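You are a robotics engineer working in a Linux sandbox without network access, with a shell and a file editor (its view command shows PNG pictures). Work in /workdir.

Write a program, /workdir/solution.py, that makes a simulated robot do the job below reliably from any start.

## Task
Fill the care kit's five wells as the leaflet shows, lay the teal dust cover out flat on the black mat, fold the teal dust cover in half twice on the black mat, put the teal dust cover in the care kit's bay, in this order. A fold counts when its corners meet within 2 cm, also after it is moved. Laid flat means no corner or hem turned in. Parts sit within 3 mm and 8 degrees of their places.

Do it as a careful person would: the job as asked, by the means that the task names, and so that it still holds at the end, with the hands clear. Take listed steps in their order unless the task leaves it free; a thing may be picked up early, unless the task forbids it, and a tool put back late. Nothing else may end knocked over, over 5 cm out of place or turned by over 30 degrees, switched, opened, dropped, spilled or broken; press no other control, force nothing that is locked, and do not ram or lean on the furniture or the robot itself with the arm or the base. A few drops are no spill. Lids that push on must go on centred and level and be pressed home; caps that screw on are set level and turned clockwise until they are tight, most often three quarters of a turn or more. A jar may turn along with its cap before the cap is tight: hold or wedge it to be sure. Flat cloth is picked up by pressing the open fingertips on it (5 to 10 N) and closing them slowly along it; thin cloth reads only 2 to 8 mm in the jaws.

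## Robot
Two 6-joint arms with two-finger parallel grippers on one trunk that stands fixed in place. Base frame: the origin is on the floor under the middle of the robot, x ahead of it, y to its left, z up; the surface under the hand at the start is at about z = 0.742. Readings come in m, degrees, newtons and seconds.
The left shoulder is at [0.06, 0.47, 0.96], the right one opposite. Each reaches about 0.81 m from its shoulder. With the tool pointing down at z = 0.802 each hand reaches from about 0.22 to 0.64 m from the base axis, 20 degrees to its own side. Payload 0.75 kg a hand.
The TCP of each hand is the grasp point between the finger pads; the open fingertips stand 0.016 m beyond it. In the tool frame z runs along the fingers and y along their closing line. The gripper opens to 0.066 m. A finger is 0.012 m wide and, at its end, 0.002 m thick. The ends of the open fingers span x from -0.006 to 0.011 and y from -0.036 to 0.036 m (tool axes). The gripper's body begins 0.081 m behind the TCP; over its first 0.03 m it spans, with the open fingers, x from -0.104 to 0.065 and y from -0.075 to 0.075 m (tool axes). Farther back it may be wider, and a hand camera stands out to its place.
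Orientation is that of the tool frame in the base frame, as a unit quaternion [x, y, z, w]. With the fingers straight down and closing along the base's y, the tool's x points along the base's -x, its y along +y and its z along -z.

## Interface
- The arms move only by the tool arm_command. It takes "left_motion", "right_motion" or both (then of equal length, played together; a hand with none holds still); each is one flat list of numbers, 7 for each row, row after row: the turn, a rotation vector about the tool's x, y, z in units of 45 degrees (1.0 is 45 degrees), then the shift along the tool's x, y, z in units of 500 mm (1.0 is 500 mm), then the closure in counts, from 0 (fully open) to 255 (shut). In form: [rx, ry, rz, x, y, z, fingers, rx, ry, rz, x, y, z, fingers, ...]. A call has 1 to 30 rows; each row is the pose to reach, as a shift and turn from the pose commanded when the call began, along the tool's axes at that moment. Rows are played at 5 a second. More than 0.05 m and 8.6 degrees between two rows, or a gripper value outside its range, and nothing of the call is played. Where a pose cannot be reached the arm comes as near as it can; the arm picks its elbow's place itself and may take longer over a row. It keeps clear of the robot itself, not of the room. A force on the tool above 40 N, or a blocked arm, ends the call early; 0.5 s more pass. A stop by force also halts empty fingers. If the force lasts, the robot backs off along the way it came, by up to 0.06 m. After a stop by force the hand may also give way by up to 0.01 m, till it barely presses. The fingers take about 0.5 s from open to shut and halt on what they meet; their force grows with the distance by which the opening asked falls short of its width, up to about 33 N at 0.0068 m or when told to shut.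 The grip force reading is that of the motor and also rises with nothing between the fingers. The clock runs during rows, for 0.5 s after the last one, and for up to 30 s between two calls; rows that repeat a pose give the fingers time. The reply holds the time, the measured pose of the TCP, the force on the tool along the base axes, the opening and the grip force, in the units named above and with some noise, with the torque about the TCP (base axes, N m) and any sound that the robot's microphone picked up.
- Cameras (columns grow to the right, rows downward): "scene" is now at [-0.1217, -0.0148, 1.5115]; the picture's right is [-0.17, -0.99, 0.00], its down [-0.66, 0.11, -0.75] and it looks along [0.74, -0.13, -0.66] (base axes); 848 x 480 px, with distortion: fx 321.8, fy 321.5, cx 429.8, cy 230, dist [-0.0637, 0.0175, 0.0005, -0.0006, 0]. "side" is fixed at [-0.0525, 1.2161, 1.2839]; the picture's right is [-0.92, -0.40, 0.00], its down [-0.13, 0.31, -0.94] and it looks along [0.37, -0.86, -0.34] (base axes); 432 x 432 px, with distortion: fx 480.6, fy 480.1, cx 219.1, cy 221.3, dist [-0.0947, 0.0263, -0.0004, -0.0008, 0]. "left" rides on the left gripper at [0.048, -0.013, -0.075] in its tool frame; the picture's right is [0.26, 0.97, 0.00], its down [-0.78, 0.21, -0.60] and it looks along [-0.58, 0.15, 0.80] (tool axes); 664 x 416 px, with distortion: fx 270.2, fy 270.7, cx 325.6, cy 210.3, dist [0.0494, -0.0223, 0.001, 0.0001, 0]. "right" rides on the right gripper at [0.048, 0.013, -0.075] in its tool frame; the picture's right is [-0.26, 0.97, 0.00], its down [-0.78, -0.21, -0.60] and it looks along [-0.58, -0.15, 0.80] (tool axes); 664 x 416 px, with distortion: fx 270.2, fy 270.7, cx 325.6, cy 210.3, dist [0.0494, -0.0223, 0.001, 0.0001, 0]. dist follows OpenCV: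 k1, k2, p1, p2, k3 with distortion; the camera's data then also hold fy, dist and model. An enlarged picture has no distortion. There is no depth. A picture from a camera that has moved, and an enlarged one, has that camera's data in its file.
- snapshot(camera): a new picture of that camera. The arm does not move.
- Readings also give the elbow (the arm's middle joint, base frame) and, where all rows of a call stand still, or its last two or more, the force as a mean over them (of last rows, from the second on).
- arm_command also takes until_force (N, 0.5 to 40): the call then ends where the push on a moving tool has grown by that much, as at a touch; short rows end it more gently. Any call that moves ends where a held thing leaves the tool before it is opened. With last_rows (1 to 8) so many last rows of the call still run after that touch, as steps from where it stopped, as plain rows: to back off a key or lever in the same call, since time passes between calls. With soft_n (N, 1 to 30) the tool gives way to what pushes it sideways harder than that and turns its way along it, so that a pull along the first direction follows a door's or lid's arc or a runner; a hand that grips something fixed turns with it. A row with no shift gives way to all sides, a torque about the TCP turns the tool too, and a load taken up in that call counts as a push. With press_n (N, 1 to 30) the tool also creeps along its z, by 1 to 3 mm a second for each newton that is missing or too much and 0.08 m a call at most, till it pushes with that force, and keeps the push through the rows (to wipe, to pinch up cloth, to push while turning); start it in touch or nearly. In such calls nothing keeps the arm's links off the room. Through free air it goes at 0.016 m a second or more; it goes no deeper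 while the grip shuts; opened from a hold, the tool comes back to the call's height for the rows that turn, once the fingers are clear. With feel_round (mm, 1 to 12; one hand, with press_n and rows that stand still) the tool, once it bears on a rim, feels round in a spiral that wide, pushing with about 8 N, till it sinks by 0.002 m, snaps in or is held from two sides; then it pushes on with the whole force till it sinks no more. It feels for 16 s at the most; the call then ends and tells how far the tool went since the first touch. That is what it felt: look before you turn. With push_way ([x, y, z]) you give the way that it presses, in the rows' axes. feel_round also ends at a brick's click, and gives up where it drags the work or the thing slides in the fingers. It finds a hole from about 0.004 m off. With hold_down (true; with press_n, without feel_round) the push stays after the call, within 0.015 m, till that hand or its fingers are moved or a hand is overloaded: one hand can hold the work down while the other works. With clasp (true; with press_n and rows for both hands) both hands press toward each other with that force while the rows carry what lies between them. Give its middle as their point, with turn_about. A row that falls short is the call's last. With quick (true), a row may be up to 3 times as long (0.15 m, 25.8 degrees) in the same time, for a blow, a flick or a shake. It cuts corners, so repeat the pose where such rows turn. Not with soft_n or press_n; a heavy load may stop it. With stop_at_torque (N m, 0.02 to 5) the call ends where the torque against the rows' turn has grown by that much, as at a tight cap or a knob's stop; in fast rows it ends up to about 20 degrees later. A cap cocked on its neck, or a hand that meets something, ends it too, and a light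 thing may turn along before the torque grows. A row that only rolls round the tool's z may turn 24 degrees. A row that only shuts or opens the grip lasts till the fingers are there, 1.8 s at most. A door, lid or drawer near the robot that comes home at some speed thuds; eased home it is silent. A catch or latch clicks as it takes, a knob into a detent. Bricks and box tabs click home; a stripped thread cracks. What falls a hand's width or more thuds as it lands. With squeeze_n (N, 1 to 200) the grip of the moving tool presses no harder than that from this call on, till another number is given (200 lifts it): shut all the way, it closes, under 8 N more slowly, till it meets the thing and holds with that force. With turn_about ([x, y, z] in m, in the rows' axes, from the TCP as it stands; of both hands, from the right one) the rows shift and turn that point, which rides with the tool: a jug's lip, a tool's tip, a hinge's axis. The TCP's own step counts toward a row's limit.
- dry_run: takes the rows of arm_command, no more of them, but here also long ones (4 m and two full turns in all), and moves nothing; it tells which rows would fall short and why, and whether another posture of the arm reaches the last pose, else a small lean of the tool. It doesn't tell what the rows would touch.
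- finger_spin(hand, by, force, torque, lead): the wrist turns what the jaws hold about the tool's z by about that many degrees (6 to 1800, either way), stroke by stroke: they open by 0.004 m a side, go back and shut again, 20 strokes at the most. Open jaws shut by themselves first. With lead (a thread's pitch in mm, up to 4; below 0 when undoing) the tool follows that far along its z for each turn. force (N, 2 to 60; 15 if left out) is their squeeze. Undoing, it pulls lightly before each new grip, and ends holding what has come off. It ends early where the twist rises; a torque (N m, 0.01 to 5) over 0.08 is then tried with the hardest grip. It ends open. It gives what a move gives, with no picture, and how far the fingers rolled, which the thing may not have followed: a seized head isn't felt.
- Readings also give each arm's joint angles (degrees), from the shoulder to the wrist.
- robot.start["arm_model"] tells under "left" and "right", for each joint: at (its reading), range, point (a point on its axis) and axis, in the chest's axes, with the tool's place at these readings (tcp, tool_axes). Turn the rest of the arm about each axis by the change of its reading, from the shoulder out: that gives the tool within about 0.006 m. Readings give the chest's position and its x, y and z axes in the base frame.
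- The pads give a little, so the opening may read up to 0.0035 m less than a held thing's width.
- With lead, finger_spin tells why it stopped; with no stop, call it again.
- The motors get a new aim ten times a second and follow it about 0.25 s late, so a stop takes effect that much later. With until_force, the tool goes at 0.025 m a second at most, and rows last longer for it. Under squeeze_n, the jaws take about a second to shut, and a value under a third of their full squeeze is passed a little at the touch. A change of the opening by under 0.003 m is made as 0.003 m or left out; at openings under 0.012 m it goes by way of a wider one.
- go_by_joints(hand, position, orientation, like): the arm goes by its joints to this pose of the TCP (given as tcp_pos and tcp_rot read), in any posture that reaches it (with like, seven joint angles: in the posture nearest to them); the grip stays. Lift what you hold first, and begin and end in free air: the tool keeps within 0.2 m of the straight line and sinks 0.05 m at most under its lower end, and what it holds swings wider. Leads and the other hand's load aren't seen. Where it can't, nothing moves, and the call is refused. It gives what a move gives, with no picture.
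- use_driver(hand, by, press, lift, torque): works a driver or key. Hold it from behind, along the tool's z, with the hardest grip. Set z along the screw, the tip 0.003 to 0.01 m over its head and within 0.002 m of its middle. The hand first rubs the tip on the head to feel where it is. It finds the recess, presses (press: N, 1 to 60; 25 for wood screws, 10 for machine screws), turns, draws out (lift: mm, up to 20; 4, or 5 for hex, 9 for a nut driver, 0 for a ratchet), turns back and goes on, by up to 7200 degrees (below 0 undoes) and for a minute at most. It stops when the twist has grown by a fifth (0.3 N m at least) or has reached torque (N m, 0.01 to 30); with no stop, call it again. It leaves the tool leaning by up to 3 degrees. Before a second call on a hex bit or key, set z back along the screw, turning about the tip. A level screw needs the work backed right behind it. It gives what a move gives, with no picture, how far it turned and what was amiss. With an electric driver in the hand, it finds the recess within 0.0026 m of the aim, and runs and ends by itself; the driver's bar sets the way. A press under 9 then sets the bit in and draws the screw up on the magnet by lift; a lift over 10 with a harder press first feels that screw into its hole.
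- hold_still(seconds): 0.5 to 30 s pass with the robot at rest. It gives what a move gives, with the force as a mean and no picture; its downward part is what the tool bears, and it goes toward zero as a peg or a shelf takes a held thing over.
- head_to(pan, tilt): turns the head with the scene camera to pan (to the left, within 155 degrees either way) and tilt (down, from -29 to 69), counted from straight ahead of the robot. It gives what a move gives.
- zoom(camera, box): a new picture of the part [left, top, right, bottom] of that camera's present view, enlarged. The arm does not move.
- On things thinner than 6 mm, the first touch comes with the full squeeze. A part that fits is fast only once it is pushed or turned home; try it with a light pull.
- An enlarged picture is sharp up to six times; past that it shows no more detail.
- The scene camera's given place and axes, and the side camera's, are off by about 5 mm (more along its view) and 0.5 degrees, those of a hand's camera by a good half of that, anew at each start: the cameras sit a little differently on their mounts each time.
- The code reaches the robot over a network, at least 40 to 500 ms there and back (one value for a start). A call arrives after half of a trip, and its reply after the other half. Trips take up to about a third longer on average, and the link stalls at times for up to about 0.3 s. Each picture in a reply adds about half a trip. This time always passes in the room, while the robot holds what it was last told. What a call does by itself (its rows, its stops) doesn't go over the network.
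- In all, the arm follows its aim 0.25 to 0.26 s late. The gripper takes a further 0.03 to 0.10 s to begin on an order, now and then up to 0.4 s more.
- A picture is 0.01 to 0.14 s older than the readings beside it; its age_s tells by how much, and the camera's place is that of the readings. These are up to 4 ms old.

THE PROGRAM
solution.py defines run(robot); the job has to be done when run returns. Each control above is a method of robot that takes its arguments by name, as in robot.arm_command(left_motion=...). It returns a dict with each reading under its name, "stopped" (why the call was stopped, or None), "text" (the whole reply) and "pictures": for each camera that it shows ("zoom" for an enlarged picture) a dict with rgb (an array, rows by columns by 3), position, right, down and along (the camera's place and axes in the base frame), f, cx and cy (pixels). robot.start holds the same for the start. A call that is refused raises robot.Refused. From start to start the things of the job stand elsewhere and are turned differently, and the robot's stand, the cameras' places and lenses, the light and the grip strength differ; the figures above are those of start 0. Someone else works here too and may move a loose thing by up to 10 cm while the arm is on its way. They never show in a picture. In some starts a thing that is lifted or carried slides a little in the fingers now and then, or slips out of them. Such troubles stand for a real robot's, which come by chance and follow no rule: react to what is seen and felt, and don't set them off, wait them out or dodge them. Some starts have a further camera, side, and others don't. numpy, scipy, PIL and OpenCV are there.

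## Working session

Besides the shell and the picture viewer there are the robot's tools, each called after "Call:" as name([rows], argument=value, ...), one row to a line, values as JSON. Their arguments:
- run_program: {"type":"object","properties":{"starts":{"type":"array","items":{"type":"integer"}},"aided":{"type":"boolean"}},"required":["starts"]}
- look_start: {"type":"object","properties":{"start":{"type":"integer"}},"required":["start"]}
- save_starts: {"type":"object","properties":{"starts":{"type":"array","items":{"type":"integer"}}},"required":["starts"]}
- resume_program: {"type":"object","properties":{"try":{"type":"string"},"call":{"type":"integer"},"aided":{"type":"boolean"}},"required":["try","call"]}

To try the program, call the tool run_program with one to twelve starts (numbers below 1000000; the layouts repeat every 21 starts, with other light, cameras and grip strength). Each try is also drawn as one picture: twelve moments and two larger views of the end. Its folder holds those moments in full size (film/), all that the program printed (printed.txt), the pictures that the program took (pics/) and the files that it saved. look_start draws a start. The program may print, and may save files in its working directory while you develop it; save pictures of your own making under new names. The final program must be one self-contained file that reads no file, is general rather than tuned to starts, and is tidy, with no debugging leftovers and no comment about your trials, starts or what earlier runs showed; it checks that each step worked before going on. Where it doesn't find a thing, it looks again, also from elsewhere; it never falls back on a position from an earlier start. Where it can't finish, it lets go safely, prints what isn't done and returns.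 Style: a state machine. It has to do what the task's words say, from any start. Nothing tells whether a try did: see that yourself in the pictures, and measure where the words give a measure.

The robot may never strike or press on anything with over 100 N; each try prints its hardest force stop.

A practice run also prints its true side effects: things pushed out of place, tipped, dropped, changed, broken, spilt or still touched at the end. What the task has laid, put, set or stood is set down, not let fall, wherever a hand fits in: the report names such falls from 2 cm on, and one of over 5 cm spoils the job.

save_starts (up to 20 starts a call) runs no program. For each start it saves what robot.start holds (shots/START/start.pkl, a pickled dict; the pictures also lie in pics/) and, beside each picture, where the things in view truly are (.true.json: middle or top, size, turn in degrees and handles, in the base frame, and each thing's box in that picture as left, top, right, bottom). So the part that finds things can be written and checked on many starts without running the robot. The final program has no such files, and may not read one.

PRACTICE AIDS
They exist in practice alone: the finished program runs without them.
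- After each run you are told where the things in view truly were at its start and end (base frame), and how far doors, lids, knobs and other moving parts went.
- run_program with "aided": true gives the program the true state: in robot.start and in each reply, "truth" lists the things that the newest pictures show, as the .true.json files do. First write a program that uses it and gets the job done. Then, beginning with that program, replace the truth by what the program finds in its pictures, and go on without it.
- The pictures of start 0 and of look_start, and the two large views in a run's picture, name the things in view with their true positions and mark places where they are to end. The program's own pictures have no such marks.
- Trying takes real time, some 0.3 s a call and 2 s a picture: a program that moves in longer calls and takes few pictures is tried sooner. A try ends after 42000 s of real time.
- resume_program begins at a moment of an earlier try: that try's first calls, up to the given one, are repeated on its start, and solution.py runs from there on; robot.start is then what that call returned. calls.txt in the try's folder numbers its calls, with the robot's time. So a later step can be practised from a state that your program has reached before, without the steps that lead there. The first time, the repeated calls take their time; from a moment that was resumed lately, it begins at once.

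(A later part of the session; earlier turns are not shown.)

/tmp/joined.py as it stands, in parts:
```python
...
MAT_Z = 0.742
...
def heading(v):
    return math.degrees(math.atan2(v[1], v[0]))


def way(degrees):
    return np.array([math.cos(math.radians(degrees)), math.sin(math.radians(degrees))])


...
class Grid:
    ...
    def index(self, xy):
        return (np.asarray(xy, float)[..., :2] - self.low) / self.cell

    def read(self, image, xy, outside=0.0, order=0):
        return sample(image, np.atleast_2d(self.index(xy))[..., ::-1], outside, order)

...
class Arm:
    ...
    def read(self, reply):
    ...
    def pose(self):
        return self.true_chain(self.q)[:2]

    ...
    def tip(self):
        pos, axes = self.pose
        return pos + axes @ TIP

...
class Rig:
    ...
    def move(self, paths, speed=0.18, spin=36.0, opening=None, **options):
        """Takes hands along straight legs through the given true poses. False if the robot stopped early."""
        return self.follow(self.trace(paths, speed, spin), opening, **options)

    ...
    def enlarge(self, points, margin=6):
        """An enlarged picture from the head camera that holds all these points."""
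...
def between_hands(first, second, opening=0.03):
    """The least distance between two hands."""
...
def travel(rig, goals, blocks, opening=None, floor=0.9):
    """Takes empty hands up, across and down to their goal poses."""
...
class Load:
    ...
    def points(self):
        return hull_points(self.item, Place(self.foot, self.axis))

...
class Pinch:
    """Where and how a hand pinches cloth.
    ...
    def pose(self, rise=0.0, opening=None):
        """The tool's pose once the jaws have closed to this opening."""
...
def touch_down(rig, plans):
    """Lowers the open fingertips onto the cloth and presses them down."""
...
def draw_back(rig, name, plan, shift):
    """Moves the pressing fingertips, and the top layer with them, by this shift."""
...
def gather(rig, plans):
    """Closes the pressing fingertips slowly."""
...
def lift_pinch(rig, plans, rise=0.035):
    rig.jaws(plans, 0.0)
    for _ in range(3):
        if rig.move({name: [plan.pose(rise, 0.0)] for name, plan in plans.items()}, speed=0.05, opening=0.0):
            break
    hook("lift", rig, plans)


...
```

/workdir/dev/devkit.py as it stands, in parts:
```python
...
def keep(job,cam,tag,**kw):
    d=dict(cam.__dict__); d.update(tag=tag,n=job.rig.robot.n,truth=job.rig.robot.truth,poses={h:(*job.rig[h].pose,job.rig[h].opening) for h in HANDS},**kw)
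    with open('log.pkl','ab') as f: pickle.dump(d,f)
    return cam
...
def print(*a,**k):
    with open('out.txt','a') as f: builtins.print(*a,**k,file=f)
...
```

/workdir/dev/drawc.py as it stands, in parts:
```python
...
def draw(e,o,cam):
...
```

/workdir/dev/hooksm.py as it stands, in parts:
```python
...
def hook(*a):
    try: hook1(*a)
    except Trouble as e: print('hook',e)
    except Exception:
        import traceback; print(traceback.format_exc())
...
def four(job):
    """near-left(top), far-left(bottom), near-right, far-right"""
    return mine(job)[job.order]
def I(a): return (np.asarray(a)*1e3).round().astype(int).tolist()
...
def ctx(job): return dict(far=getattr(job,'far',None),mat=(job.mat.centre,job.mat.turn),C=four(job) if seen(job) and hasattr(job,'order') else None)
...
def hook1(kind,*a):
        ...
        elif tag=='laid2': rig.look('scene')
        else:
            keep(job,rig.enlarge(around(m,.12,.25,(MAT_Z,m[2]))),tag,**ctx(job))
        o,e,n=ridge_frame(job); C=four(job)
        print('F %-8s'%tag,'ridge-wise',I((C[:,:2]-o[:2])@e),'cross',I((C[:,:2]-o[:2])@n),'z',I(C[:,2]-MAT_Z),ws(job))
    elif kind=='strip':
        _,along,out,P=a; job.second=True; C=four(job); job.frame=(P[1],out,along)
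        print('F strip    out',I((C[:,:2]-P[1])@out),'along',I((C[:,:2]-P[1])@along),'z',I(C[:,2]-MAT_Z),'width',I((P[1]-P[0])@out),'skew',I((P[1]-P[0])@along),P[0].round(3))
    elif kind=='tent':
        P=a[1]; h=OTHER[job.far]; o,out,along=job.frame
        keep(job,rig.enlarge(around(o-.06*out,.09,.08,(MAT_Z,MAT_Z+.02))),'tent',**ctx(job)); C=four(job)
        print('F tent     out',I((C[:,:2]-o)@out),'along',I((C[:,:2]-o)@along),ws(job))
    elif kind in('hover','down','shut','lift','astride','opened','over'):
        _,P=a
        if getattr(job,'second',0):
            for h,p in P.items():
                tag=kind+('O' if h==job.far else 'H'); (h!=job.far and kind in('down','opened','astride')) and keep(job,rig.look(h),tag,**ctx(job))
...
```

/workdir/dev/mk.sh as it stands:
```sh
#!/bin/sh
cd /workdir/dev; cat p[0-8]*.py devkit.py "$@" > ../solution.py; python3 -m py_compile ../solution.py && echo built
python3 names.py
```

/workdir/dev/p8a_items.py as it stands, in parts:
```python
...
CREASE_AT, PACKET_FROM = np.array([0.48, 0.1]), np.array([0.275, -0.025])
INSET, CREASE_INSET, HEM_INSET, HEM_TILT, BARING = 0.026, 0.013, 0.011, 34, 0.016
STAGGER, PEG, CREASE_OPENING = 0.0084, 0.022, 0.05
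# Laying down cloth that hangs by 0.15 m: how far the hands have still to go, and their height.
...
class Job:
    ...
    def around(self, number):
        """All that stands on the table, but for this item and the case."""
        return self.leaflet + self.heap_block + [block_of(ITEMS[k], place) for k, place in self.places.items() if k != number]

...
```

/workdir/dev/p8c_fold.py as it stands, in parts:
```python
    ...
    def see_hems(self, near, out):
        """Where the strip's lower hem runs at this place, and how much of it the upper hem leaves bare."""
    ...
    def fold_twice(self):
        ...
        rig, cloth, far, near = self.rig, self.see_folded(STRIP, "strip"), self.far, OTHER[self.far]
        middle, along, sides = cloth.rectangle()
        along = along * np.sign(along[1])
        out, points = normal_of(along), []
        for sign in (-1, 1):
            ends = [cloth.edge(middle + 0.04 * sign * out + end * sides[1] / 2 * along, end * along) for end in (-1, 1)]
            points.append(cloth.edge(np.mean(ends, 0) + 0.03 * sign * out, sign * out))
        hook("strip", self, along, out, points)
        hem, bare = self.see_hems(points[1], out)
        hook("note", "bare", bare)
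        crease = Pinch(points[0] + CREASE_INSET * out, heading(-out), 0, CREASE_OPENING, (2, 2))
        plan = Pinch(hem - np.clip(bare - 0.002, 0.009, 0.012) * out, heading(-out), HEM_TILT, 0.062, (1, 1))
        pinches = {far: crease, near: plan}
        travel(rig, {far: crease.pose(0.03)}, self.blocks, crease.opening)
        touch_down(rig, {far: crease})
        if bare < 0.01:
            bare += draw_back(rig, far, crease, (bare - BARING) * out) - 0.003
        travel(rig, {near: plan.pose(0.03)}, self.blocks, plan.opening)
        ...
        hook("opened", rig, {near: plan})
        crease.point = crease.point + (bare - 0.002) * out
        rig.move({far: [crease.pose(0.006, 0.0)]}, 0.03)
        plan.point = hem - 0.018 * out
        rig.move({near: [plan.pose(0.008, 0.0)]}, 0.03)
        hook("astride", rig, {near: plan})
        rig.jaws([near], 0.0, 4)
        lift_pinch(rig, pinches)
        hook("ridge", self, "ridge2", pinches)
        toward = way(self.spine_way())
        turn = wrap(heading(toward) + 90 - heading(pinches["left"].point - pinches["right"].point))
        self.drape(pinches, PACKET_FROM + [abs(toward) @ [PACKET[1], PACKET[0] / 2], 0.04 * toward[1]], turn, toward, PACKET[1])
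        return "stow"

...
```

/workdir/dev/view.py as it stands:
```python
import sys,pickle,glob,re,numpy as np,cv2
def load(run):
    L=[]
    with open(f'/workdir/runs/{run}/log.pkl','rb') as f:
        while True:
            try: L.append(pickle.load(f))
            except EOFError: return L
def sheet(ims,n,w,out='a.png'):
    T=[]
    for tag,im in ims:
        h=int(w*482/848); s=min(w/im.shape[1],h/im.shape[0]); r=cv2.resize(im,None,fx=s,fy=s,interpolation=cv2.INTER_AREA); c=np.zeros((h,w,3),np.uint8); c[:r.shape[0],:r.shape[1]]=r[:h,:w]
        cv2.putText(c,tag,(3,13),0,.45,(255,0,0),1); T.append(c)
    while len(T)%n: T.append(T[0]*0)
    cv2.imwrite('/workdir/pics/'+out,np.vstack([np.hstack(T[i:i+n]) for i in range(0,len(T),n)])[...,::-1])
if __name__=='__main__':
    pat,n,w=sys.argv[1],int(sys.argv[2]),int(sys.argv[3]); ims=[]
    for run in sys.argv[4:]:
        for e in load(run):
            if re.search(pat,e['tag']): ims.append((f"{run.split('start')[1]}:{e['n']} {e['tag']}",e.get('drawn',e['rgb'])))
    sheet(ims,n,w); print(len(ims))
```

```bash
cd /workdir/dev; python3 view.py 'strip|downH|openedH|astrideH|ridge2|half2|hanging2|packet' 4 480 110_start5 110_start7
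```

```text
16
```

View /workdir/pics/a.png

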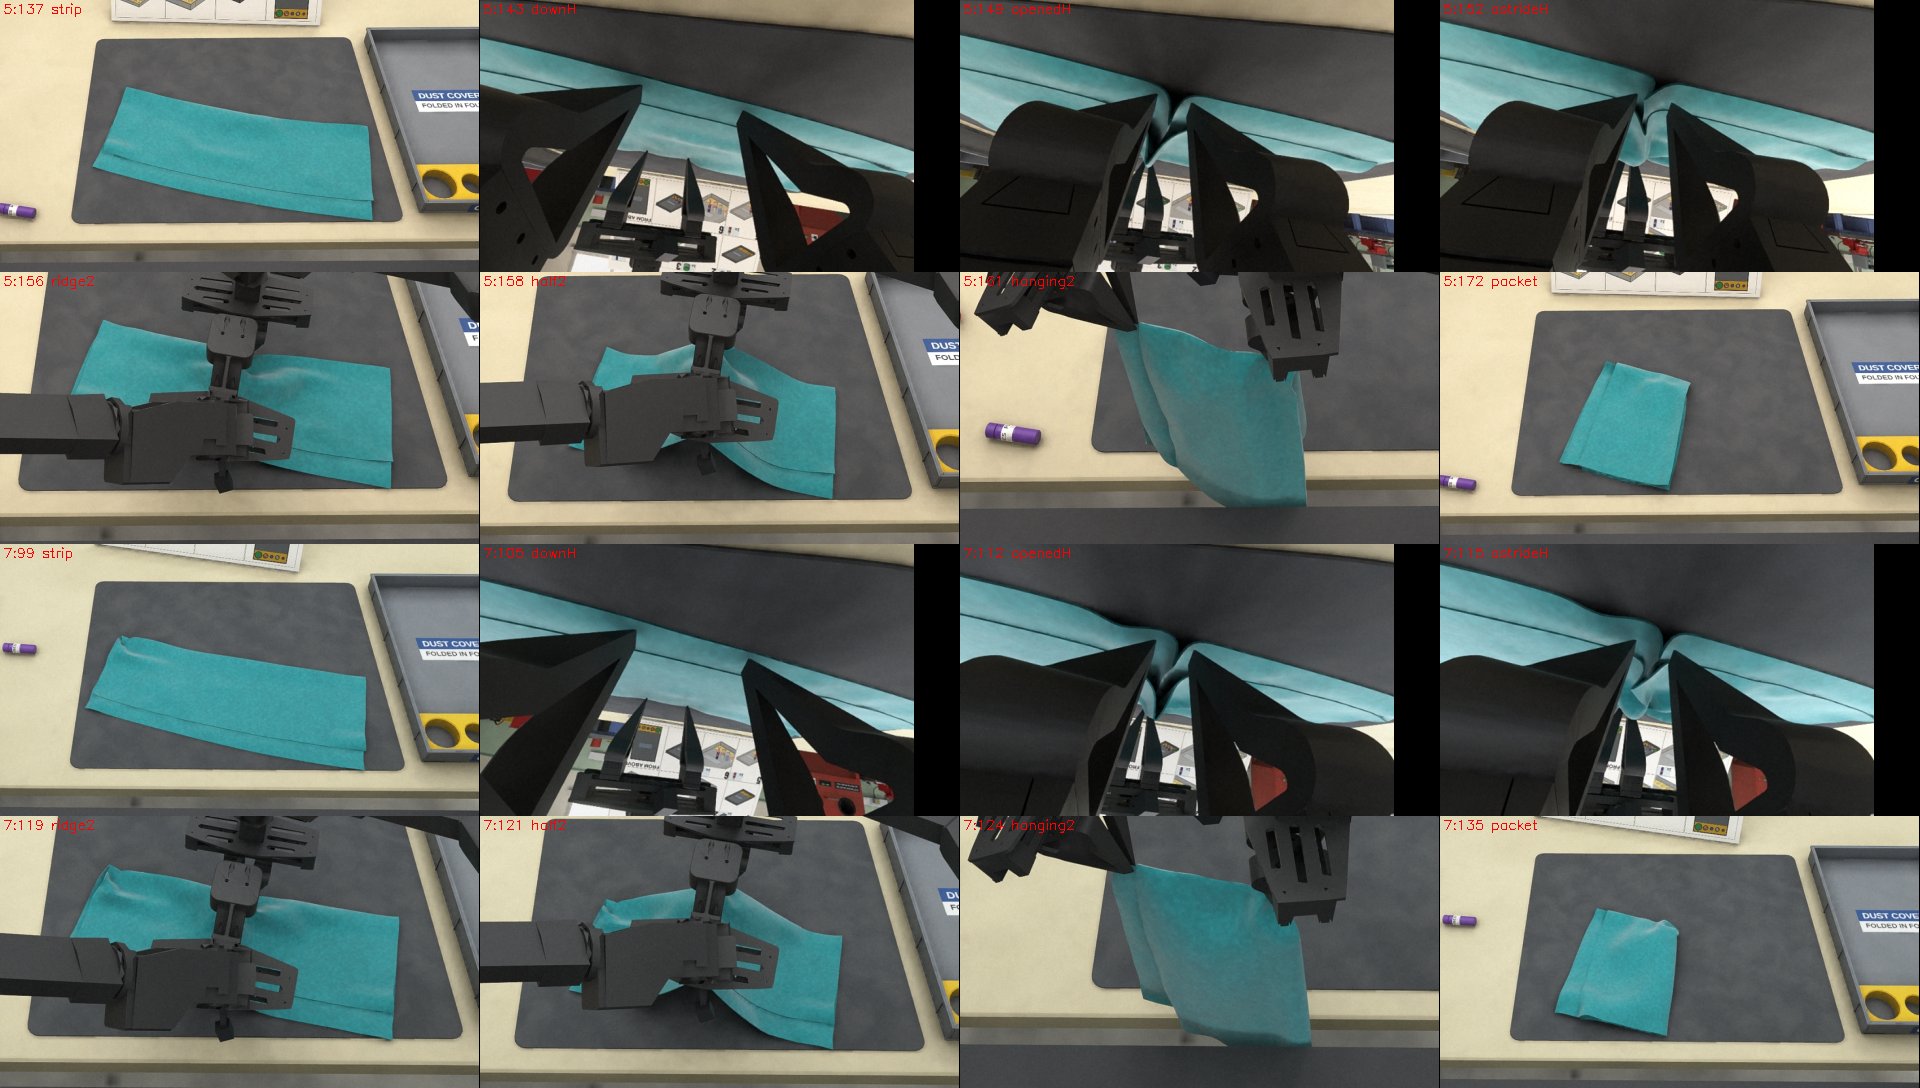

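```bash
cd /workdir
cd dev; cat exp51.py; cat mock52.py | head -60; grep -n "def between_hands" -A16 p4_plan.py; cat p8b_spread.py
```

```text
def run(robot):
    global JOB
    spy,job,rig=quick_setup(robot); JOB=job; PICS.clear(); job.far=None
    job.park(); job.see_cloth('inspect')
    if drive(job,'fold_once',spy.t+200,('stow','recover','inspect'))=='stow':
        job.park(); job.see_cloth('packet'); hook('stack',job,'mat')
from mock47 import *
exec(sys.argv[2],G)
for n in eval(sys.argv[1]):
    m,job,c=real(n); print('=====',n,c,job.mat.centre); x,y=job.mat.centre
    job.cloth=find_cloth(top_camera(rect(x-.165,x+.135,y-.215,y+.225),c)); state='fold_once'
    def see(tag):
        s=SIDE[job.far]
        if tag=='strip': t=G['CREASE_AT']*[1,s]; e=way(180+s*G['STRIP_TURN']); n=normal_of(e)*.22; e=e*.148
        else: t=G['PACKET_FROM']+[abs(way(job.spine_way()))@[.22,.075],.04*way(job.spine_way())[1]]; e=way(job.spine_way()+180)*.215; n=way(job.spine_way()+90)*.075; print('  packet on mat',abs(job.mat.local(np.array([t+n,t-n,t-n+e,t+n+e]))).max(0)-MAT_HALF)
        return find_cloth(top_camera(np.array([t+n,t-n,t-n+e,t+n+e]),c))
    job.see_cloth=see
    while state:
        try:
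            k0=len(m.trace); s0=state; state=getattr(job,state)(); print('  ',s0,report(m,job,k0)); s0=='fold_twice' and print([round(1e3*between_hands(*[job.rig[h].true_chain(r[h])[:2] for h in HANDS],0.)) for r in m.trace[k0::4]][28:],[round(r['right'][4],2) for r in m.trace[k0::4]][28:])
        except Trouble as e: print('  ',s0,'TROUBLE',e); break
        except Exception: traceback.print_exc(limit=-4); break
68:def between_hands(first, second, opening=0.03):
69-    """The least distance between two hands."""
70-    if length(first[0] - second[0]) > 0.55:
71-        return 0.1
72-    gaps = []
73-    for one, two in ((first, second), (second, first)):
74-        local = (one[0] + np.vstack([BODY_POINTS, finger_points(opening)]) @ one[1].T - two[0]) @ two[1]
75-        for low, high in HAND_BOXES:
76-            gaps.append(length(np.maximum(np.maximum(low - local, local - high), 0)).min())
77-    return min(min(gaps), length(first[0] - second[0]) - opening - 0.02)
78-
79-
80-def leaned(arm, tip, axes, stretch=0.575):
81-    """The pose with the fingers' ends at tip, its axes swung away from the shoulder just enough to reach there."""
82-    pivot = at(-normal_of(way(arm.bearing(tip))), 0.0)
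83-    poses = [tip_pose(tip, rot(pivot * math.radians(swing)) @ axes) for swing in range(0, 112, 2)]
84-    stretches = np.array([arm.stretch(*pose) for pose in poses])
    # ------------------------------------------------------------ spreading the cloth

    def see_cloth(self, tag):
        for grow in ((0.04, 0.08), (0.2, 0.45)):
            camera = self.rig.enlarge(at(self.mat.place((MAT_HALF + grow) * [[-1, -1], [1, -1], [1, 1], [-1, 1]]), MAT_Z))
            self.cloth = find_cloth(camera)
            hook("see", self, camera, tag)
            if self.cloth is not None and (self.holder or not self.cloth.cut_off):
                break
        if self.cloth is None:
            raise Trouble("the dust cover is not in sight")
        return self.cloth

    def lies_flat(self, cloth, slack):
        """True if the silhouette is the whole rectangle, on the mat and with corners no blunter than the slack."""
        if cloth.area < 0.985 * CLOTH.prod():
            return False
        corners, tips = cloth.hem_corners(), cloth.corners()
        sides = length(corners - np.roll(corners, -1, 0)) - np.tile(CLOTH, 2)
        blunt = ((corners - tips) * unit(corners - cloth.centre)).sum(1)
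        print("flat?", round(cloth.area / CLOTH.prod(), 3), sides.round(3), blunt.round(3), abs(self.mat.local(tips)).max(0).round(3))
        return sides.min() > -0.025 and blunt.max() < slack and (abs(self.mat.local(tips)) < MAT_HALF).all()

    def inspect(self):
        self.holder = None
        self.park()
        cloth = self.see_cloth("inspect")
        if self.lies_flat(cloth, 0.0115 if self.ironed else 0.022):
            return "fold_once" if self.ironed else "smooth"
        self.ironed = False
        self.rounds += 1
        hems = cloth.long_hems()
        print("hems", [round(hem[0], 2) for hem in hems])
        for doubt, *tips in hems:
            pinches = doubt < min(1.5, hems[0][0] + 0.12) and self.lays < 5 and self.plan_pair(cloth, tips)
            if pinches:
                self.lays += 1
                if not self.take(pinches):
                    return "inspect"
                self.span = HEM_SPAN
                return "lay_out"
        self.lays = 0
        return "pick_up"

    def plan_pair(self, cloth, tips):
        """Pinches for the left and the right hand at these two tips, or None."""
        pinches = {}
        for name, tip, other in zip(HANDS, tips, tips[::-1]):
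            pinches[name] = plan_tip_pinch(self.rig[name], cloth, tip, self.blocks, other.point)
        if None in pinches.values():
            return None
        gap = between_hands(*(plan.pose() for plan in pinches.values()))
        return pinches if gap > 0.02 else None

    def take(self, pinches, tries=1):
        """Pinches the cloth; unless every hand gets hold of it, they all put it down again."""
        if len(pinch(self.rig, pinches, self.blocks, tries)) == len(pinches):
            self.missed = []
            return True
        print("a pinch missed the dust cover")
        self.missed += [plan.point for plan in pinches.values()]
        self.put_down(pinches)
        return False

    def put_down(self, names):
        rig = self.rig
        held = [name for name in names if holds(rig[name])]
        if held:
            rig.move({name: [leaned(rig[name], at(rig[name].tip, MAT_Z + 0.012), rig[name].pose[1], 0.585)] for name in held}, 0.1)
        let_go(rig, dict.fromkeys(names, np.zeros(2)))

    def pick_up(self):
        """Takes the tip that looks most like a corner."""
        cloth, options = self.cloth, []
        for tip, name in itertools.product(cloth.tips, HANDS):
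            plan = plan_tip_pinch(self.rig[name], cloth, tip, self.blocks)
            if plan:
                missed = sum(length(point - plan.point) < 0.03 for point in self.missed)
                options.append((max(tip.angle, 100) / 20 + 10 * tip.clutter + 0.3 * plan.cost + missed, name, plan))
        if not options:
            raise Trouble("no hand can pinch the dust cover where it lies")
        _, name, plan = min(options, key=lambda option: option[0])
        if not self.take({name: plan}):
            return "inspect"
        self.holder = name
        return "trail"

    def trail(self):
        """Lets the cloth hang from one hand and trails it over the mat: what hung lowest is a corner."""
        rig, name = self.rig, self.holder
        arm, side, middle = rig[name], SIDE[name], self.mat.centre
        spot, direction = np.array([middle[0] - 0.1, np.clip(-0.11 * side, middle[1] - 0.17, middle[1] + 0.17)]), way(72 * side)
        azimuth, tip = azimuth_of(arm.pose[1]), arm.tip
        place = arm.shoulder[:2] + way(arm.bearing(tip)) * np.clip(length(tip[:2] - arm.shoulder[:2]), 0.36, 0.66)
        carry(rig, {name: [upright(arm, at((tip[:2] + place) / 2, max(tip[2], 0.88)), azimuth), upright(arm, at(place, 1.03), azimuth),
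                           upright(arm, at((place + spot) / 2, 1.16), azimuth), upright(arm, at(spot, 1.27), arm.bearing(spot))]}, 0.18)
        rig.wait(1.0)
        carry(rig, {name: [upright(arm, at(spot + direction * out, z), arm.bearing(spot))
                           for out, z in ((0.1, 1.2), (0.22, 1.09), (0.33, 0.99), (0.44, 0.95))]})
        self.direction = direction
        return "take_tail"

    def tail_of(self, cloth):
        tip = min(cloth.tips, key=lambda tip: tip.point @ self.direction)
        outermost = cloth.points[np.argmin(cloth.points @ self.direction)]
        return tip if (tip.point - outermost) @ self.direction < 0.015 else cloth.tip_at(outermost)

    def take_tail(self):
        """The other hand takes the end that trailed last; if it cannot, that end is to be picked up afresh."""
        rig, other = self.rig, OTHER[self.holder]
        for _ in range(3):
            cloth = self.see_cloth("tail")
            tail = self.tail_of(cloth)
            print("tail", tail, "reach", length(at(tail.point, MAT_Z) - rig[self.holder].tip))
            plan = plan_tip_pinch(rig[other], cloth, tail, self.blocks, rig[self.holder].tip)
            if plan is None or between_hands(plan.pose(), rig[self.holder].pose) < 0.03:
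                break
            if pinch(rig, {other: plan}, self.blocks):
                self.span = DIAGONAL_SPAN
                return "lay_out"
            let_go(rig, {other: -self.direction})
            self.park([other])
        self.heap(tail.point + 0.28 * self.direction)
        return "inspect"

    def heap(self, place):
        """Sets what the holding hand has down on the mat."""
        name, self.holder = self.holder, None
        arm = self.rig[name]
        place = self.mat.place(np.clip(self.mat.local(place), 0.07 - MAT_HALF, MAT_HALF - 0.07))
        carry(self.rig, {name: [upright(arm, at(place, MAT_Z + 0.04), azimuth_of(arm.pose[1]))]}, 0.16)
        let_go(self.rig, {name: np.zeros(2)}, 0.04)

    def carry_pair(self, steps, speed=0.13):
        """Both hands, pointing toward each other, through steps of (x, y, z, distance between them, dip)."""
        carry(self.rig, {name: [pointing_in(self.rig[name], [x, y + SIDE[name] * apart / 2, z], dip, -90)
                                for x, y, z, apart, dip in steps] for name in HANDS}, speed)

    def lay_out(self):
        """Draws the cloth taut between the hands, lets it down before the table, and trails it over the edge onto the mat.

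        Held by a long hem, it lands flat; held by opposite corners, it lands with a long hem on top.
        """
        rig, (x, y) = self.rig, self.mat.centre + [np.interp(self.mat.centre[1], [-0.18, -0.1], [-0.012, 0]), self.span / 2 - 0.206]
        left, right = (rig[name].tip for name in HANDS)
        middle, apart = (left + right) / 2, min(length(left - right), self.span - 0.01)
        self.carry_pair([(middle[0] / 2 + 0.19, (middle[1] + y) / 2, 0.99, apart, 75), (x - 0.13, y, 1.1, apart, 65),
                         (x - 0.21, y, 1.1, apart, 62)])
        while apart < self.span:
            apart = min(apart + 0.02, self.span)
            self.carry_pair([(x - 0.21, y, 1.1, apart, 62)], 0.05)
            reached = length(rig["left"].tip - rig["right"].tip)
            print("   stretch", round(apart, 3), round(reached, 4), rig["left"].force, rig["right"].force)
            if reached < apart - 0.006:
                apart = reached - 0.005
                break
        self.carry_pair([(x - 0.275, y, 1.08, apart, 62), (x - 0.275, y, 1.01, apart, 62)])
        hook("hung", self)
        short = 0.0 if self.span == HEM_SPAN else 0.04
        self.carry_pair([(x + ahead - short * share, y, z, apart, dip) for ahead, z, dip, share in (
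            (-0.18, 0.95, 60, 0.15), (-0.08, 0.865, 60, 0.4), (0.02, 0.8, 60, 0.7), (0.07, 0.77, 58, 0.9),
            (0.097, 0.757, 58, 1), (0.106, 0.752, 58, 1))], 0.11)
        hook("laid", self)
        draw_out(rig, HANDS)
        return "inspect"

    def smooth(self):
        """Strokes out the four corners, which curl where they were pinched."""
        corners, self.ironed = self.cloth.hem_corners(), True
        for pair in (corners[1:3], corners[[0, 3]]):
            iron(self.rig, {name: plan_stroke(self.rig, name, corner, unit(np.sign(corner - self.cloth.centre) * [1.2, 1.0]),
                                              0.052, 1, self.blocks) for name, corner in zip(HANDS, pair)}, self.blocks)
        return "inspect"
```

```bash
cd /workdir/dev; cp p8c_fold.py old_p8c_MM4.txt; python3 - <<'E'
import re
s=open('p8c_fold.py').read()
a=s.index('        hem, bare = self.see_hems(points[1], out)\n'); b=s.index('        hook("ridge", self, "ridge2", pinches)')
s=s[:a]+'''        draw = Pinch(points[0] + DRAW_INSET * out, heading(-out), DRAW_TILT, 0.062, (2, 2))
        travel(rig, {far: draw.pose(0.03)}, self.blocks, draw.opening)
        touch_down(rig, {far: draw})
        hem, bare = self.see_hems(points[1], out)
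        for _ in range(3):
            if bare < BARING:
                draw_back(rig, far, draw, (bare - BARING - 0.002) * out * (1 if bare else 1.2))
                hem, bare = self.see_hems(points[1], out)
                hook("bared", self, hem, bare)
        crease = Pinch(points[0] + CREASE_INSET * out, heading(-out), 0, CREASE_OPENING, (2, 2))
        plan = Pinch(hem - HEM_INSET * out, heading(-out), HEM_TILT, 0.062, (1, 1))
        pinches = {far: crease, near: plan}
        travel(rig, {near: plan.pose(0.03)}, self.blocks, plan.opening)
        touch_down(rig, {near: plan})
        rig.move({far: [draw.pose(0.02), crease.pose(0.02)]}, 0.05, opening=crease.opening)
        hook("opened", rig, {near: plan})
        touch_down(rig, {far: crease})
        gather(rig, pinches)
        lift_pinch(rig, pinches)
'''+s[b:]
open('p8c_fold.py','w').write(s)
s=open('p8a_items.py').read()
s=s.replace("STAGGER, PEG, CREASE_OPENING = 0.0084, 0.022, 0.05","STAGGER, DRAW_INSET, DRAW_TILT, CREASE_OPENING = -0.001, 0.05, -10, 0.05").replace("0.011, 34, 0.016","0.011, 34, 0.014")
open('p8a_items.py','w').write(s)
s=open('hooksm.py').read()
s=s.replace("    elif kind=='tent':","""    elif kind=='bared':
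        o,out,along=job.frame; keep(job,rig.enlarge(around(o-.06*out,.1,.2,(MAT_Z,))),'bared',**ctx(job)); C=four(job)
        print('F bared    out',I((C[:,:2]-o)@out),'along',I((C[:,:2]-o)@along),'hem',I((a[1]-o)@out),'bare',I(a[2]),'O at',I((rig[job.far].tip[:2]-o)@out))
    elif kind=='tent':""")
open('hooksm.py','w').write(s)
E
cat > t1.py <<'E'
from mock47 import *
out=way(192)
for tH in (34,40):
  for tO in (0,-10,-20):
    print(tH,tO,[round(1e3*between_hands(Pinch(np.array([.48,.1])+i*out,12,tO,.062,(2,2)).pose(),Pinch(np.array([.48,.1])+(.15-.011)*out,12,tH,.062,(1,1)).pose(),.062)) for i in (.013,.02,.03,.04,.05)])
E
python3 t1.py; ./mk.sh hooksm.py exp51.py; python3 mock52.py "[0,1,2,4]" "Job.see_hems=lambda self,near,out:(near,.014)" | cut -c1-420
```

```text
34 0 [30, 23, 13, 3, 0]
34 -10 [52, 46, 36, 26, 16]
34 -20 [59, 52, 42, 32, 22]
40 0 [44, 37, 27, 17, 7]
40 -10 [58, 51, 41, 31, 21]
40 -20 [60, 53, 43, 33, 23]
built
undefined []
===== 0 0.12 [0.4804 0.1259]
   fold_once t34 g69 b100 l str 0.462 q5 0.73 ln 3 r str 0.585 q5 1.12 ln 10
   fold_twice t85 g19 b11 l str 0.588 q5 0.73 ln 34 r str 0.579 q5 0.15 ln 34
[29, 29, 29, 29, 30, 29, 23, 30, 32, 32, 32, 32, 32, 33, 35, 39, 39, 40, 101] [np.float64(0.84), np.float64(0.84), np.float64(0.84), np.float64(0.86), np.float64(0.91), np.float64(1.04), np.float64(1.24), np.float64(1.27), np.float64(1.01), np.float64(0.85), np.float64(0.67), np.float64(0.53), np.float64(0.39), np.float64(0.27), np.float64(0.17), np.float64(0.18), np.float64(0.2), np.float64(0.26), np.float64(0.34)]
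  packet on mat [ 0.0019 -0.0153]
   stow t116 g39 b100 l str 0.579 q5 0.80 ln 34 r str 0.579 q5 0.42 ln 34
===== 1 0.07 [0.4834 0.0737]
   fold_once t34 g70 b100 l str 0.490 q5 0.76 ln 1 r str 0.587 q5 1.12 ln 12
   fold_twice t85 g24 b13 l str 0.587 q5 0.77 ln 34 r str 0.585 q5 0.17 ln 34
[31, 31, 31, 31, 31, 26, 18, 32, 32, 32, 32, 32, 32, 34, 36, 40, 40, 41] [np.float64(0.87), np.float64(0.87), np.float64(0.87), np.float64(0.9), np.float64(0.97), np.float64(1.11), np.float64(1.33), np.float64(1.21), np.float64(0.99), np.float64(0.82), np.float64(0.65), np.float64(0.52), np.float64(0.38), np.float64(0.26), np.float64(0.18), np.float64(0.2), np.float64(0.23), np.float64(0.32)]
  packet on mat [ 0.0045 -0.0675]
   stow t116 g39 b100 l str 0.584 q5 0.84 ln 34 r str 0.578 q5 0.44 ln 34
===== 2 -0.18 [ 0.4753 -0.1775]
   fold_once t35 g45 b100 l str 0.588 q5 0.85 ln 23 r str 0.453 q5 0.74 ln 4
   fold_twice t86 g24 b12 l str 0.584 q5 0.68 ln 35 r str 0.586 q5 1.10 ln 11
[30, 30, 30, 30, 30, 27, 22, 31, 32, 27, 22, 29, 32, 32, 32, 32, 33, 35, 38] [np.float64(1.16), np.float64(1.16), np.float64(1.16), np.float64(1.21), np.float64(1.34), np.float64(1.45), np.float64(1.59), np.float64(1.66), np.float64(1.53), np.float64(1.49), np.float64(1.36), np.float64(1.28), np.float64(1.24), np.float64(1.2), np.float64(1.18), np.float64(1.18), np.float64(1.26), np.float64(1.27), np.float64(1.35)]
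  packet on mat [-0.0053 -0.0056]
   stow t121 g8 b98 l str 0.582 q5 1.16 ln 34 r str 0.582 q5 0.78 ln 42
===== 4 -0.08 [ 0.4824 -0.0839]
   fold_once t33 g60 b100 l str 0.586 q5 1.07 ln 10 r str 0.480 q5 0.73 ln 3
   fold_twice t85 g24 b11 l str 0.587 q5 0.70 ln 40 r str 0.587 q5 1.08 ln 11
[29, 29, 29, 29, 30, 30, 24, 29, 32, 32, 11, 14, 21, 27, 32, 33, 35, 40, 40, 104] [np.float64(1.14), np.float64(1.14), np.float64(1.14), np.float64(1.17), np.float64(1.25), np.float64(1.38), np.float64(1.49), np.float64(1.64), np.float64(1.62), np.float64(1.56), np.float64(1.56), np.float64(1.39), np.float64(1.32), np.float64(1.25), np.float64(1.2), np.float64(1.16), np.float64(1.21), np.float64(1.25), np.float64(1.3
  packet on mat [ 0.0026 -0.0744]
   stow t119 g21 b100 l str 0.583 q5 1.13 ln 40 r str 0.581 q5 0.77 ln 36
```

Call:
resume_program(try="086_start4", call=61, aided=true)

```text
start 4: the program ran to its end; ended at 313 s after 60 calls; force stops 0; side effects: kit taps on the floor; picture: runs/111_start4/film.png
truly, at the start (base frame, m): small grease tub middle [0.618, 0.352, 0.764], turned -72.0 degrees; oil dropper bottle middle [0.356, 0.219, 0.789], turned 28.0 degrees; spare tap tube middle [0.398, 0.281, 0.784], turned -112.0 degrees; push grease gun middle [0.501, 0.252, 0.789], turned -107.0 degrees; fuse vial middle [0.628, 0.201, 0.768], turned 5.0 degrees; teal dust cover middle [0.516, -0.122, 0.766], its own corners [[0.553, -0.078, 0.743], [0.619, -0.152, 0.745], [0.474, -0.091, 0.777], [0.375, -0.097, 0.743]], 18% lying open; black mat top [0.48, -0.08, 0.742], turned -90.0 degrees; care kit's bay top [0.515, -0.475, 0.744], turned -90.0 degrees
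truly, at the end (base frame, m): small grease tub middle [0.62, 0.398, 0.764], turned -79.0 degrees; oil dropper bottle middle [0.356, 0.434, 0.757], turned -2.0 degrees; push grease gun middle [0.4, 0.461, 0.754], turned 166.0 degrees; fuse vial middle [0.634, 0.243, 0.748], turned -9.0 degrees; teal dust cover middle [0.407, -0.022, 0.747], its own corners [[0.317, 0.061, 0.743], [0.312, 0.035, 0.743], [0.313, 0.071, 0.748], [0.323, 0.095, 0.747]], 29% lying open; black mat top [0.48, -0.08, 0.742], turned -90.0 degrees; care kit's bay top [0.515, -0.475, 0.744], turned -90.0 degrees; care kit case middle [0.482, -0.475, 0.757], turned -90.0 degrees
```

```bash
cd /workdir/dev; grep -vE "PINCH|^SEE|rect" ../runs/111_start4/out.txt | cut -c1-200; python3 view.py 'strip|bared|downH|openedH|ridge2|half2|hanging2|packet' 3 640 111_start4
```

```text
resumed from (np.float64(0.0), '/workdir/runs/105_start4/ckpt_66.pkl')
== STATE fold_once 67 t 175
F flat z [1, 11, 3, 1] sides [313, 309, 437, 433]
   [stopped] 70 stopped in row 14 (left hand): the held thing left the tool; the commanded pose is now the measured one
F ridge    ridge-wise [221, 219, -217, -215] cross [-137, 134, -137, 136] z [1, 9, 3, 1] [1.9, 1.9]
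F laid     ridge-wise [222, 222, -214, -213] cross [-143, -138, -142, -138] z [4, 2, 8, 2] [1.9, 1.9]
== STATE fold_twice 82 t 217
F strip    out [-11, -11, -6, -10] along [221, 221, -216, -215] z [4, 2, 9, 2] width 159 skew 0 [ 0.489 -0.101]
    downO off [0, 0, -1] w 62.1 bank -0.01 tilt 10.09
   lines 0.09632890941971833
   lines 0.6036488766697593
F bared    out [-10, -11, -7, -9] along [213, 221, -204, -214] hem -2 bare 17 O at -127
    downH off [-2, 0, 0] w 61.0 bank -0.08 tilt -33.96
    openedH off [-2, 0, 0] w 61.0 bank 0.01 tilt -34.01
    downO off [-3, 0, 0] w 48.6 bank -0.10 tilt 0.09
   [stopped] 103 stopped in row 9 (left hand): the held thing left the tool; the commanded pose is now the measured one
   [stopped] 104 stopped in row 4 (left hand): the held thing left the tool; the commanded pose is now the measured one
   [stopped] 105 stopped in row 3 (right hand): the held thing left the tool; the commanded pose is now the measured one
    shutO off [-2, 0, -1] w 2.4 bank -0.26 tilt 0.21
    shutH off [-1, 0, 0] w 2.4 bank 0.47 tilt -33.91
    liftO off [-2, -1, -3] w 2.4 bank -0.57 tilt 0.33
    liftH off [0, 2, -6] w 2.4 bank 0.53 tilt -33.56
F ridge2   ridge-wise [-4, 4, -2, 1] cross [176, 197, -182, -196] z [3, 2, 5, 7] [2.4, 2.4]
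F half2    ridge-wise [-19, -12, 5, 9] cross [138, 160, -147, -160] z [4, 3, 5, 7] [2.4, 2.4]
F hanging2 ridge-wise [-56, -20, -19, 7] cross [16, -6, -17, -19] z [51, 46, 45, 48] [2.2, 2.4]
F laid2    ridge-wise [-54, -29, -20, 6] cross [-198, -199, -205, -202] z [1, 1, 6, 5] [2.4, 2.4]
== END stow 119 300.2
F mat      [[-4, -30, 1], [1, -5, 1], [-3, 6, 6], [7, 29, 5]] GAP 61 plan 61 
8
```

View /workdir/pics/a.png

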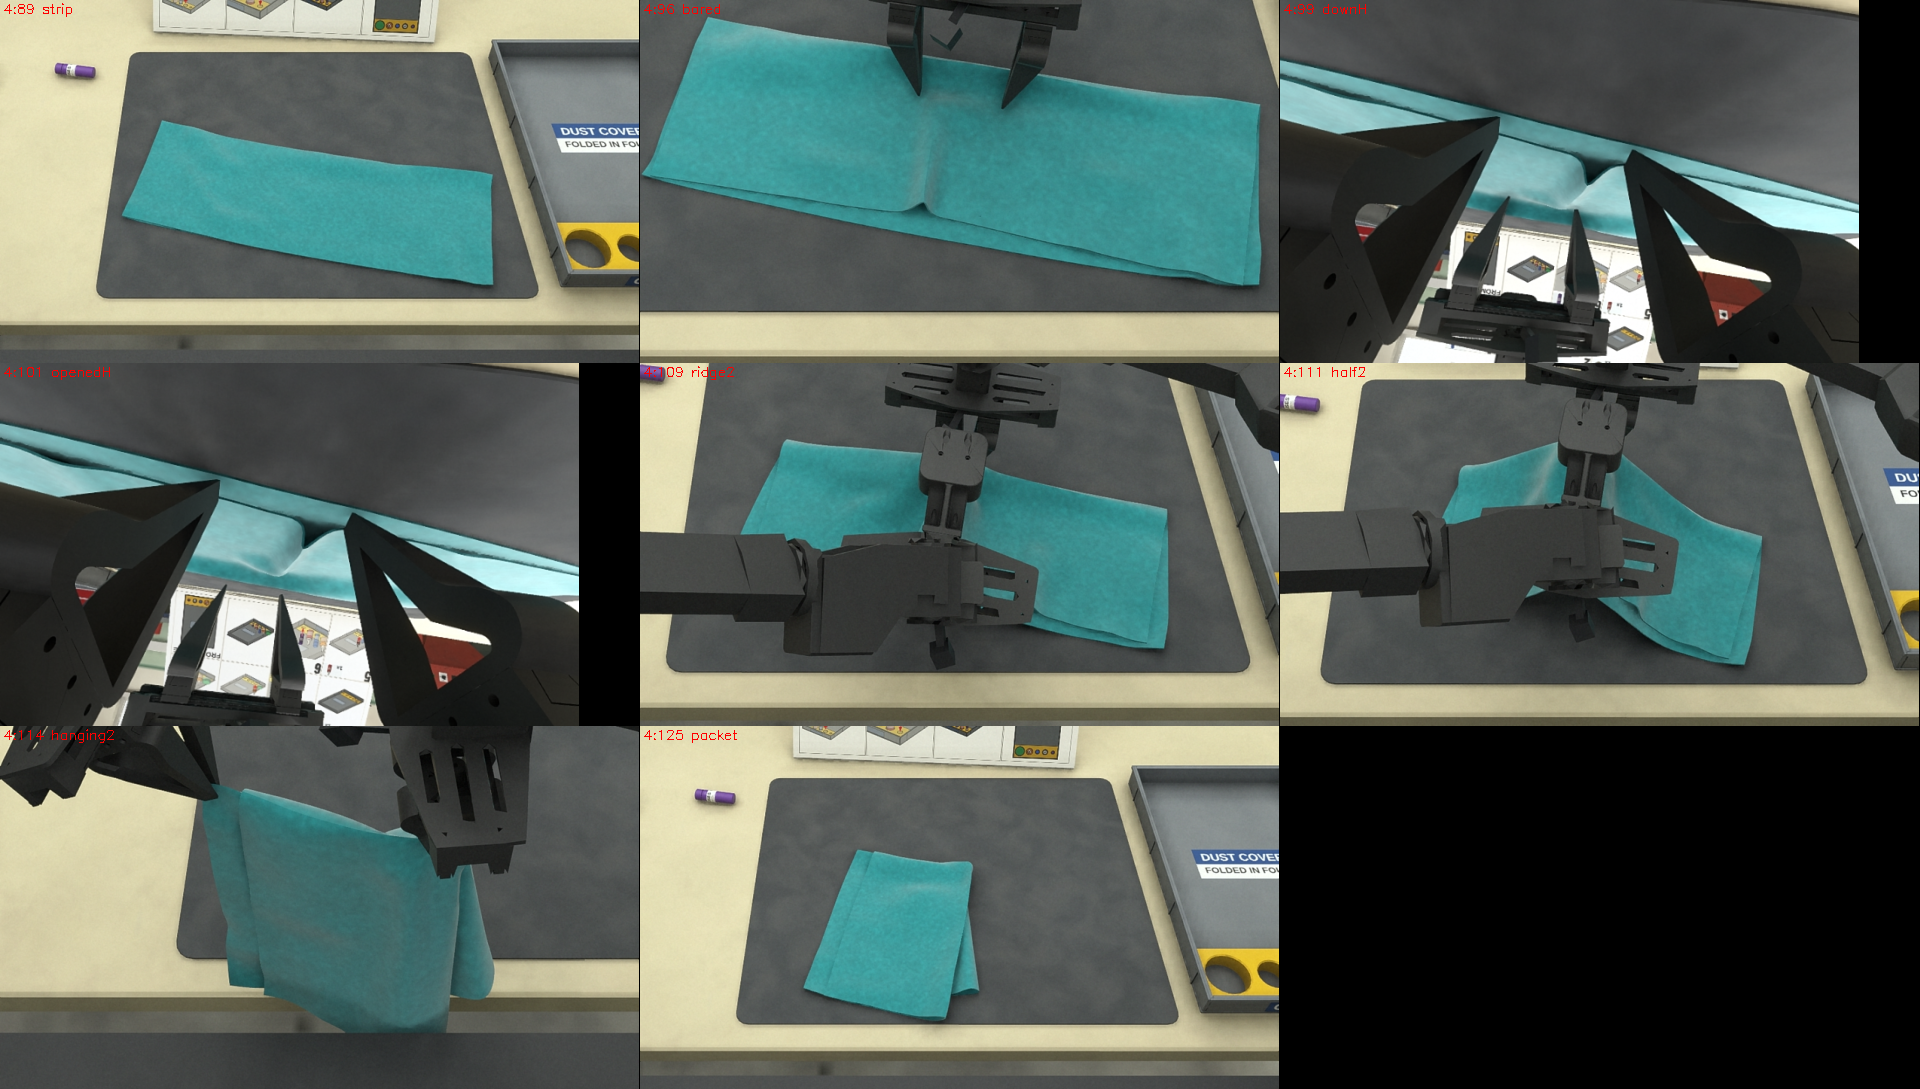

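```bash
cd /workdir/dev
python3 - <<'E'
s=open('p8c_fold.py').read()
s=s.replace("heading(-out), DRAW_TILT, 0.062, (2, 2))","heading(-out), DRAW_TILT, DRAW_OPENING, (2, 2))")
s=s.replace('''        rig.move({far: [draw.pose(0.02), crease.pose(0.02)]}, 0.05, opening=crease.opening)
''','''        draw_back(rig, far, draw, points[0] + (DRAW_INSET + 0.002) * out - draw.point)
        hook("astride", rig, {near: plan})
        hook("undrawn", self)
        rig.move({far: [draw.pose(0.02)]}, 0.05)
        rig.move({far: [crease.pose(0.02)]}, 0.05, opening=crease.opening)
''')
open('p8c_fold.py','w').write(s)
s=open('p8a_items.py').read()
s=s.replace("STAGGER, DRAW_INSET, DRAW_TILT, CREASE_OPENING = -0.001, 0.05, -10, 0.05","STAGGER, DRAW_INSET, DRAW_TILT, DRAW_OPENING, CREASE_OPENING = -0.001, 0.045, -10, 0.012, 0.05").replace("0.011, 34, 0.014","0.011, 34, 0.013")
open('p8a_items.py','w').write(s)
s=open('hooksm.py').read()
s=s.replace("    elif kind=='tent':","""    elif kind=='undrawn':
        o,out,along=job.frame; keep(job,rig.enlarge(around(o-.06*out,.1,.2,(MAT_Z,))),'bared',**ctx(job)); C=four(job)
        print('F undrawn  out',I((C[:,:2]-o)@out),'along',I((C[:,:2]-o)@along),'O at',I((rig[job.far].tip[:2]-o)@out))
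    elif kind=='tent':""",1)
open('hooksm.py','w').write(s)
E
./mk.sh hooksm.py exp51.py
```

```text
built
undefined []
```

Call:
resume_program(try="086_start4", call=61, aided=true)

```text
start 4: the program ran to its end; ended at 306 s after 54 calls; force stops 0; side effects: kit taps on the floor; picture: runs/112_start4/film.png
truly, at the start (base frame, m): small grease tub middle [0.618, 0.352, 0.764], turned -72.0 degrees; oil dropper bottle middle [0.356, 0.219, 0.789], turned 28.0 degrees; spare tap tube middle [0.398, 0.281, 0.784], turned -112.0 degrees; push grease gun middle [0.501, 0.252, 0.789], turned -107.0 degrees; fuse vial middle [0.628, 0.201, 0.768], turned 5.0 degrees; teal dust cover middle [0.516, -0.122, 0.766], its own corners [[0.553, -0.078, 0.743], [0.619, -0.152, 0.745], [0.474, -0.091, 0.777], [0.375, -0.097, 0.743]], 18% lying open; black mat top [0.48, -0.08, 0.742], turned -90.0 degrees; care kit's bay top [0.515, -0.475, 0.744], turned -90.0 degrees
truly, at the end (base frame, m): small grease tub middle [0.62, 0.398, 0.764], turned -79.0 degrees; oil dropper bottle middle [0.356, 0.434, 0.757], turned -2.0 degrees; push grease gun middle [0.4, 0.461, 0.754], turned 166.0 degrees; fuse vial middle [0.634, 0.243, 0.748], turned -9.0 degrees; teal dust cover middle [0.412, -0.006, 0.746], its own corners [[0.324, 0.085, 0.743], [0.35, 0.092, 0.743], [0.348, 0.11, 0.746], [0.329, 0.098, 0.749]], 27% lying open; black mat top [0.48, -0.08, 0.742], turned -90.0 degrees; care kit's bay top [0.515, -0.475, 0.744], turned -90.0 degrees; care kit case middle [0.482, -0.475, 0.757], turned -90.0 degrees
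```

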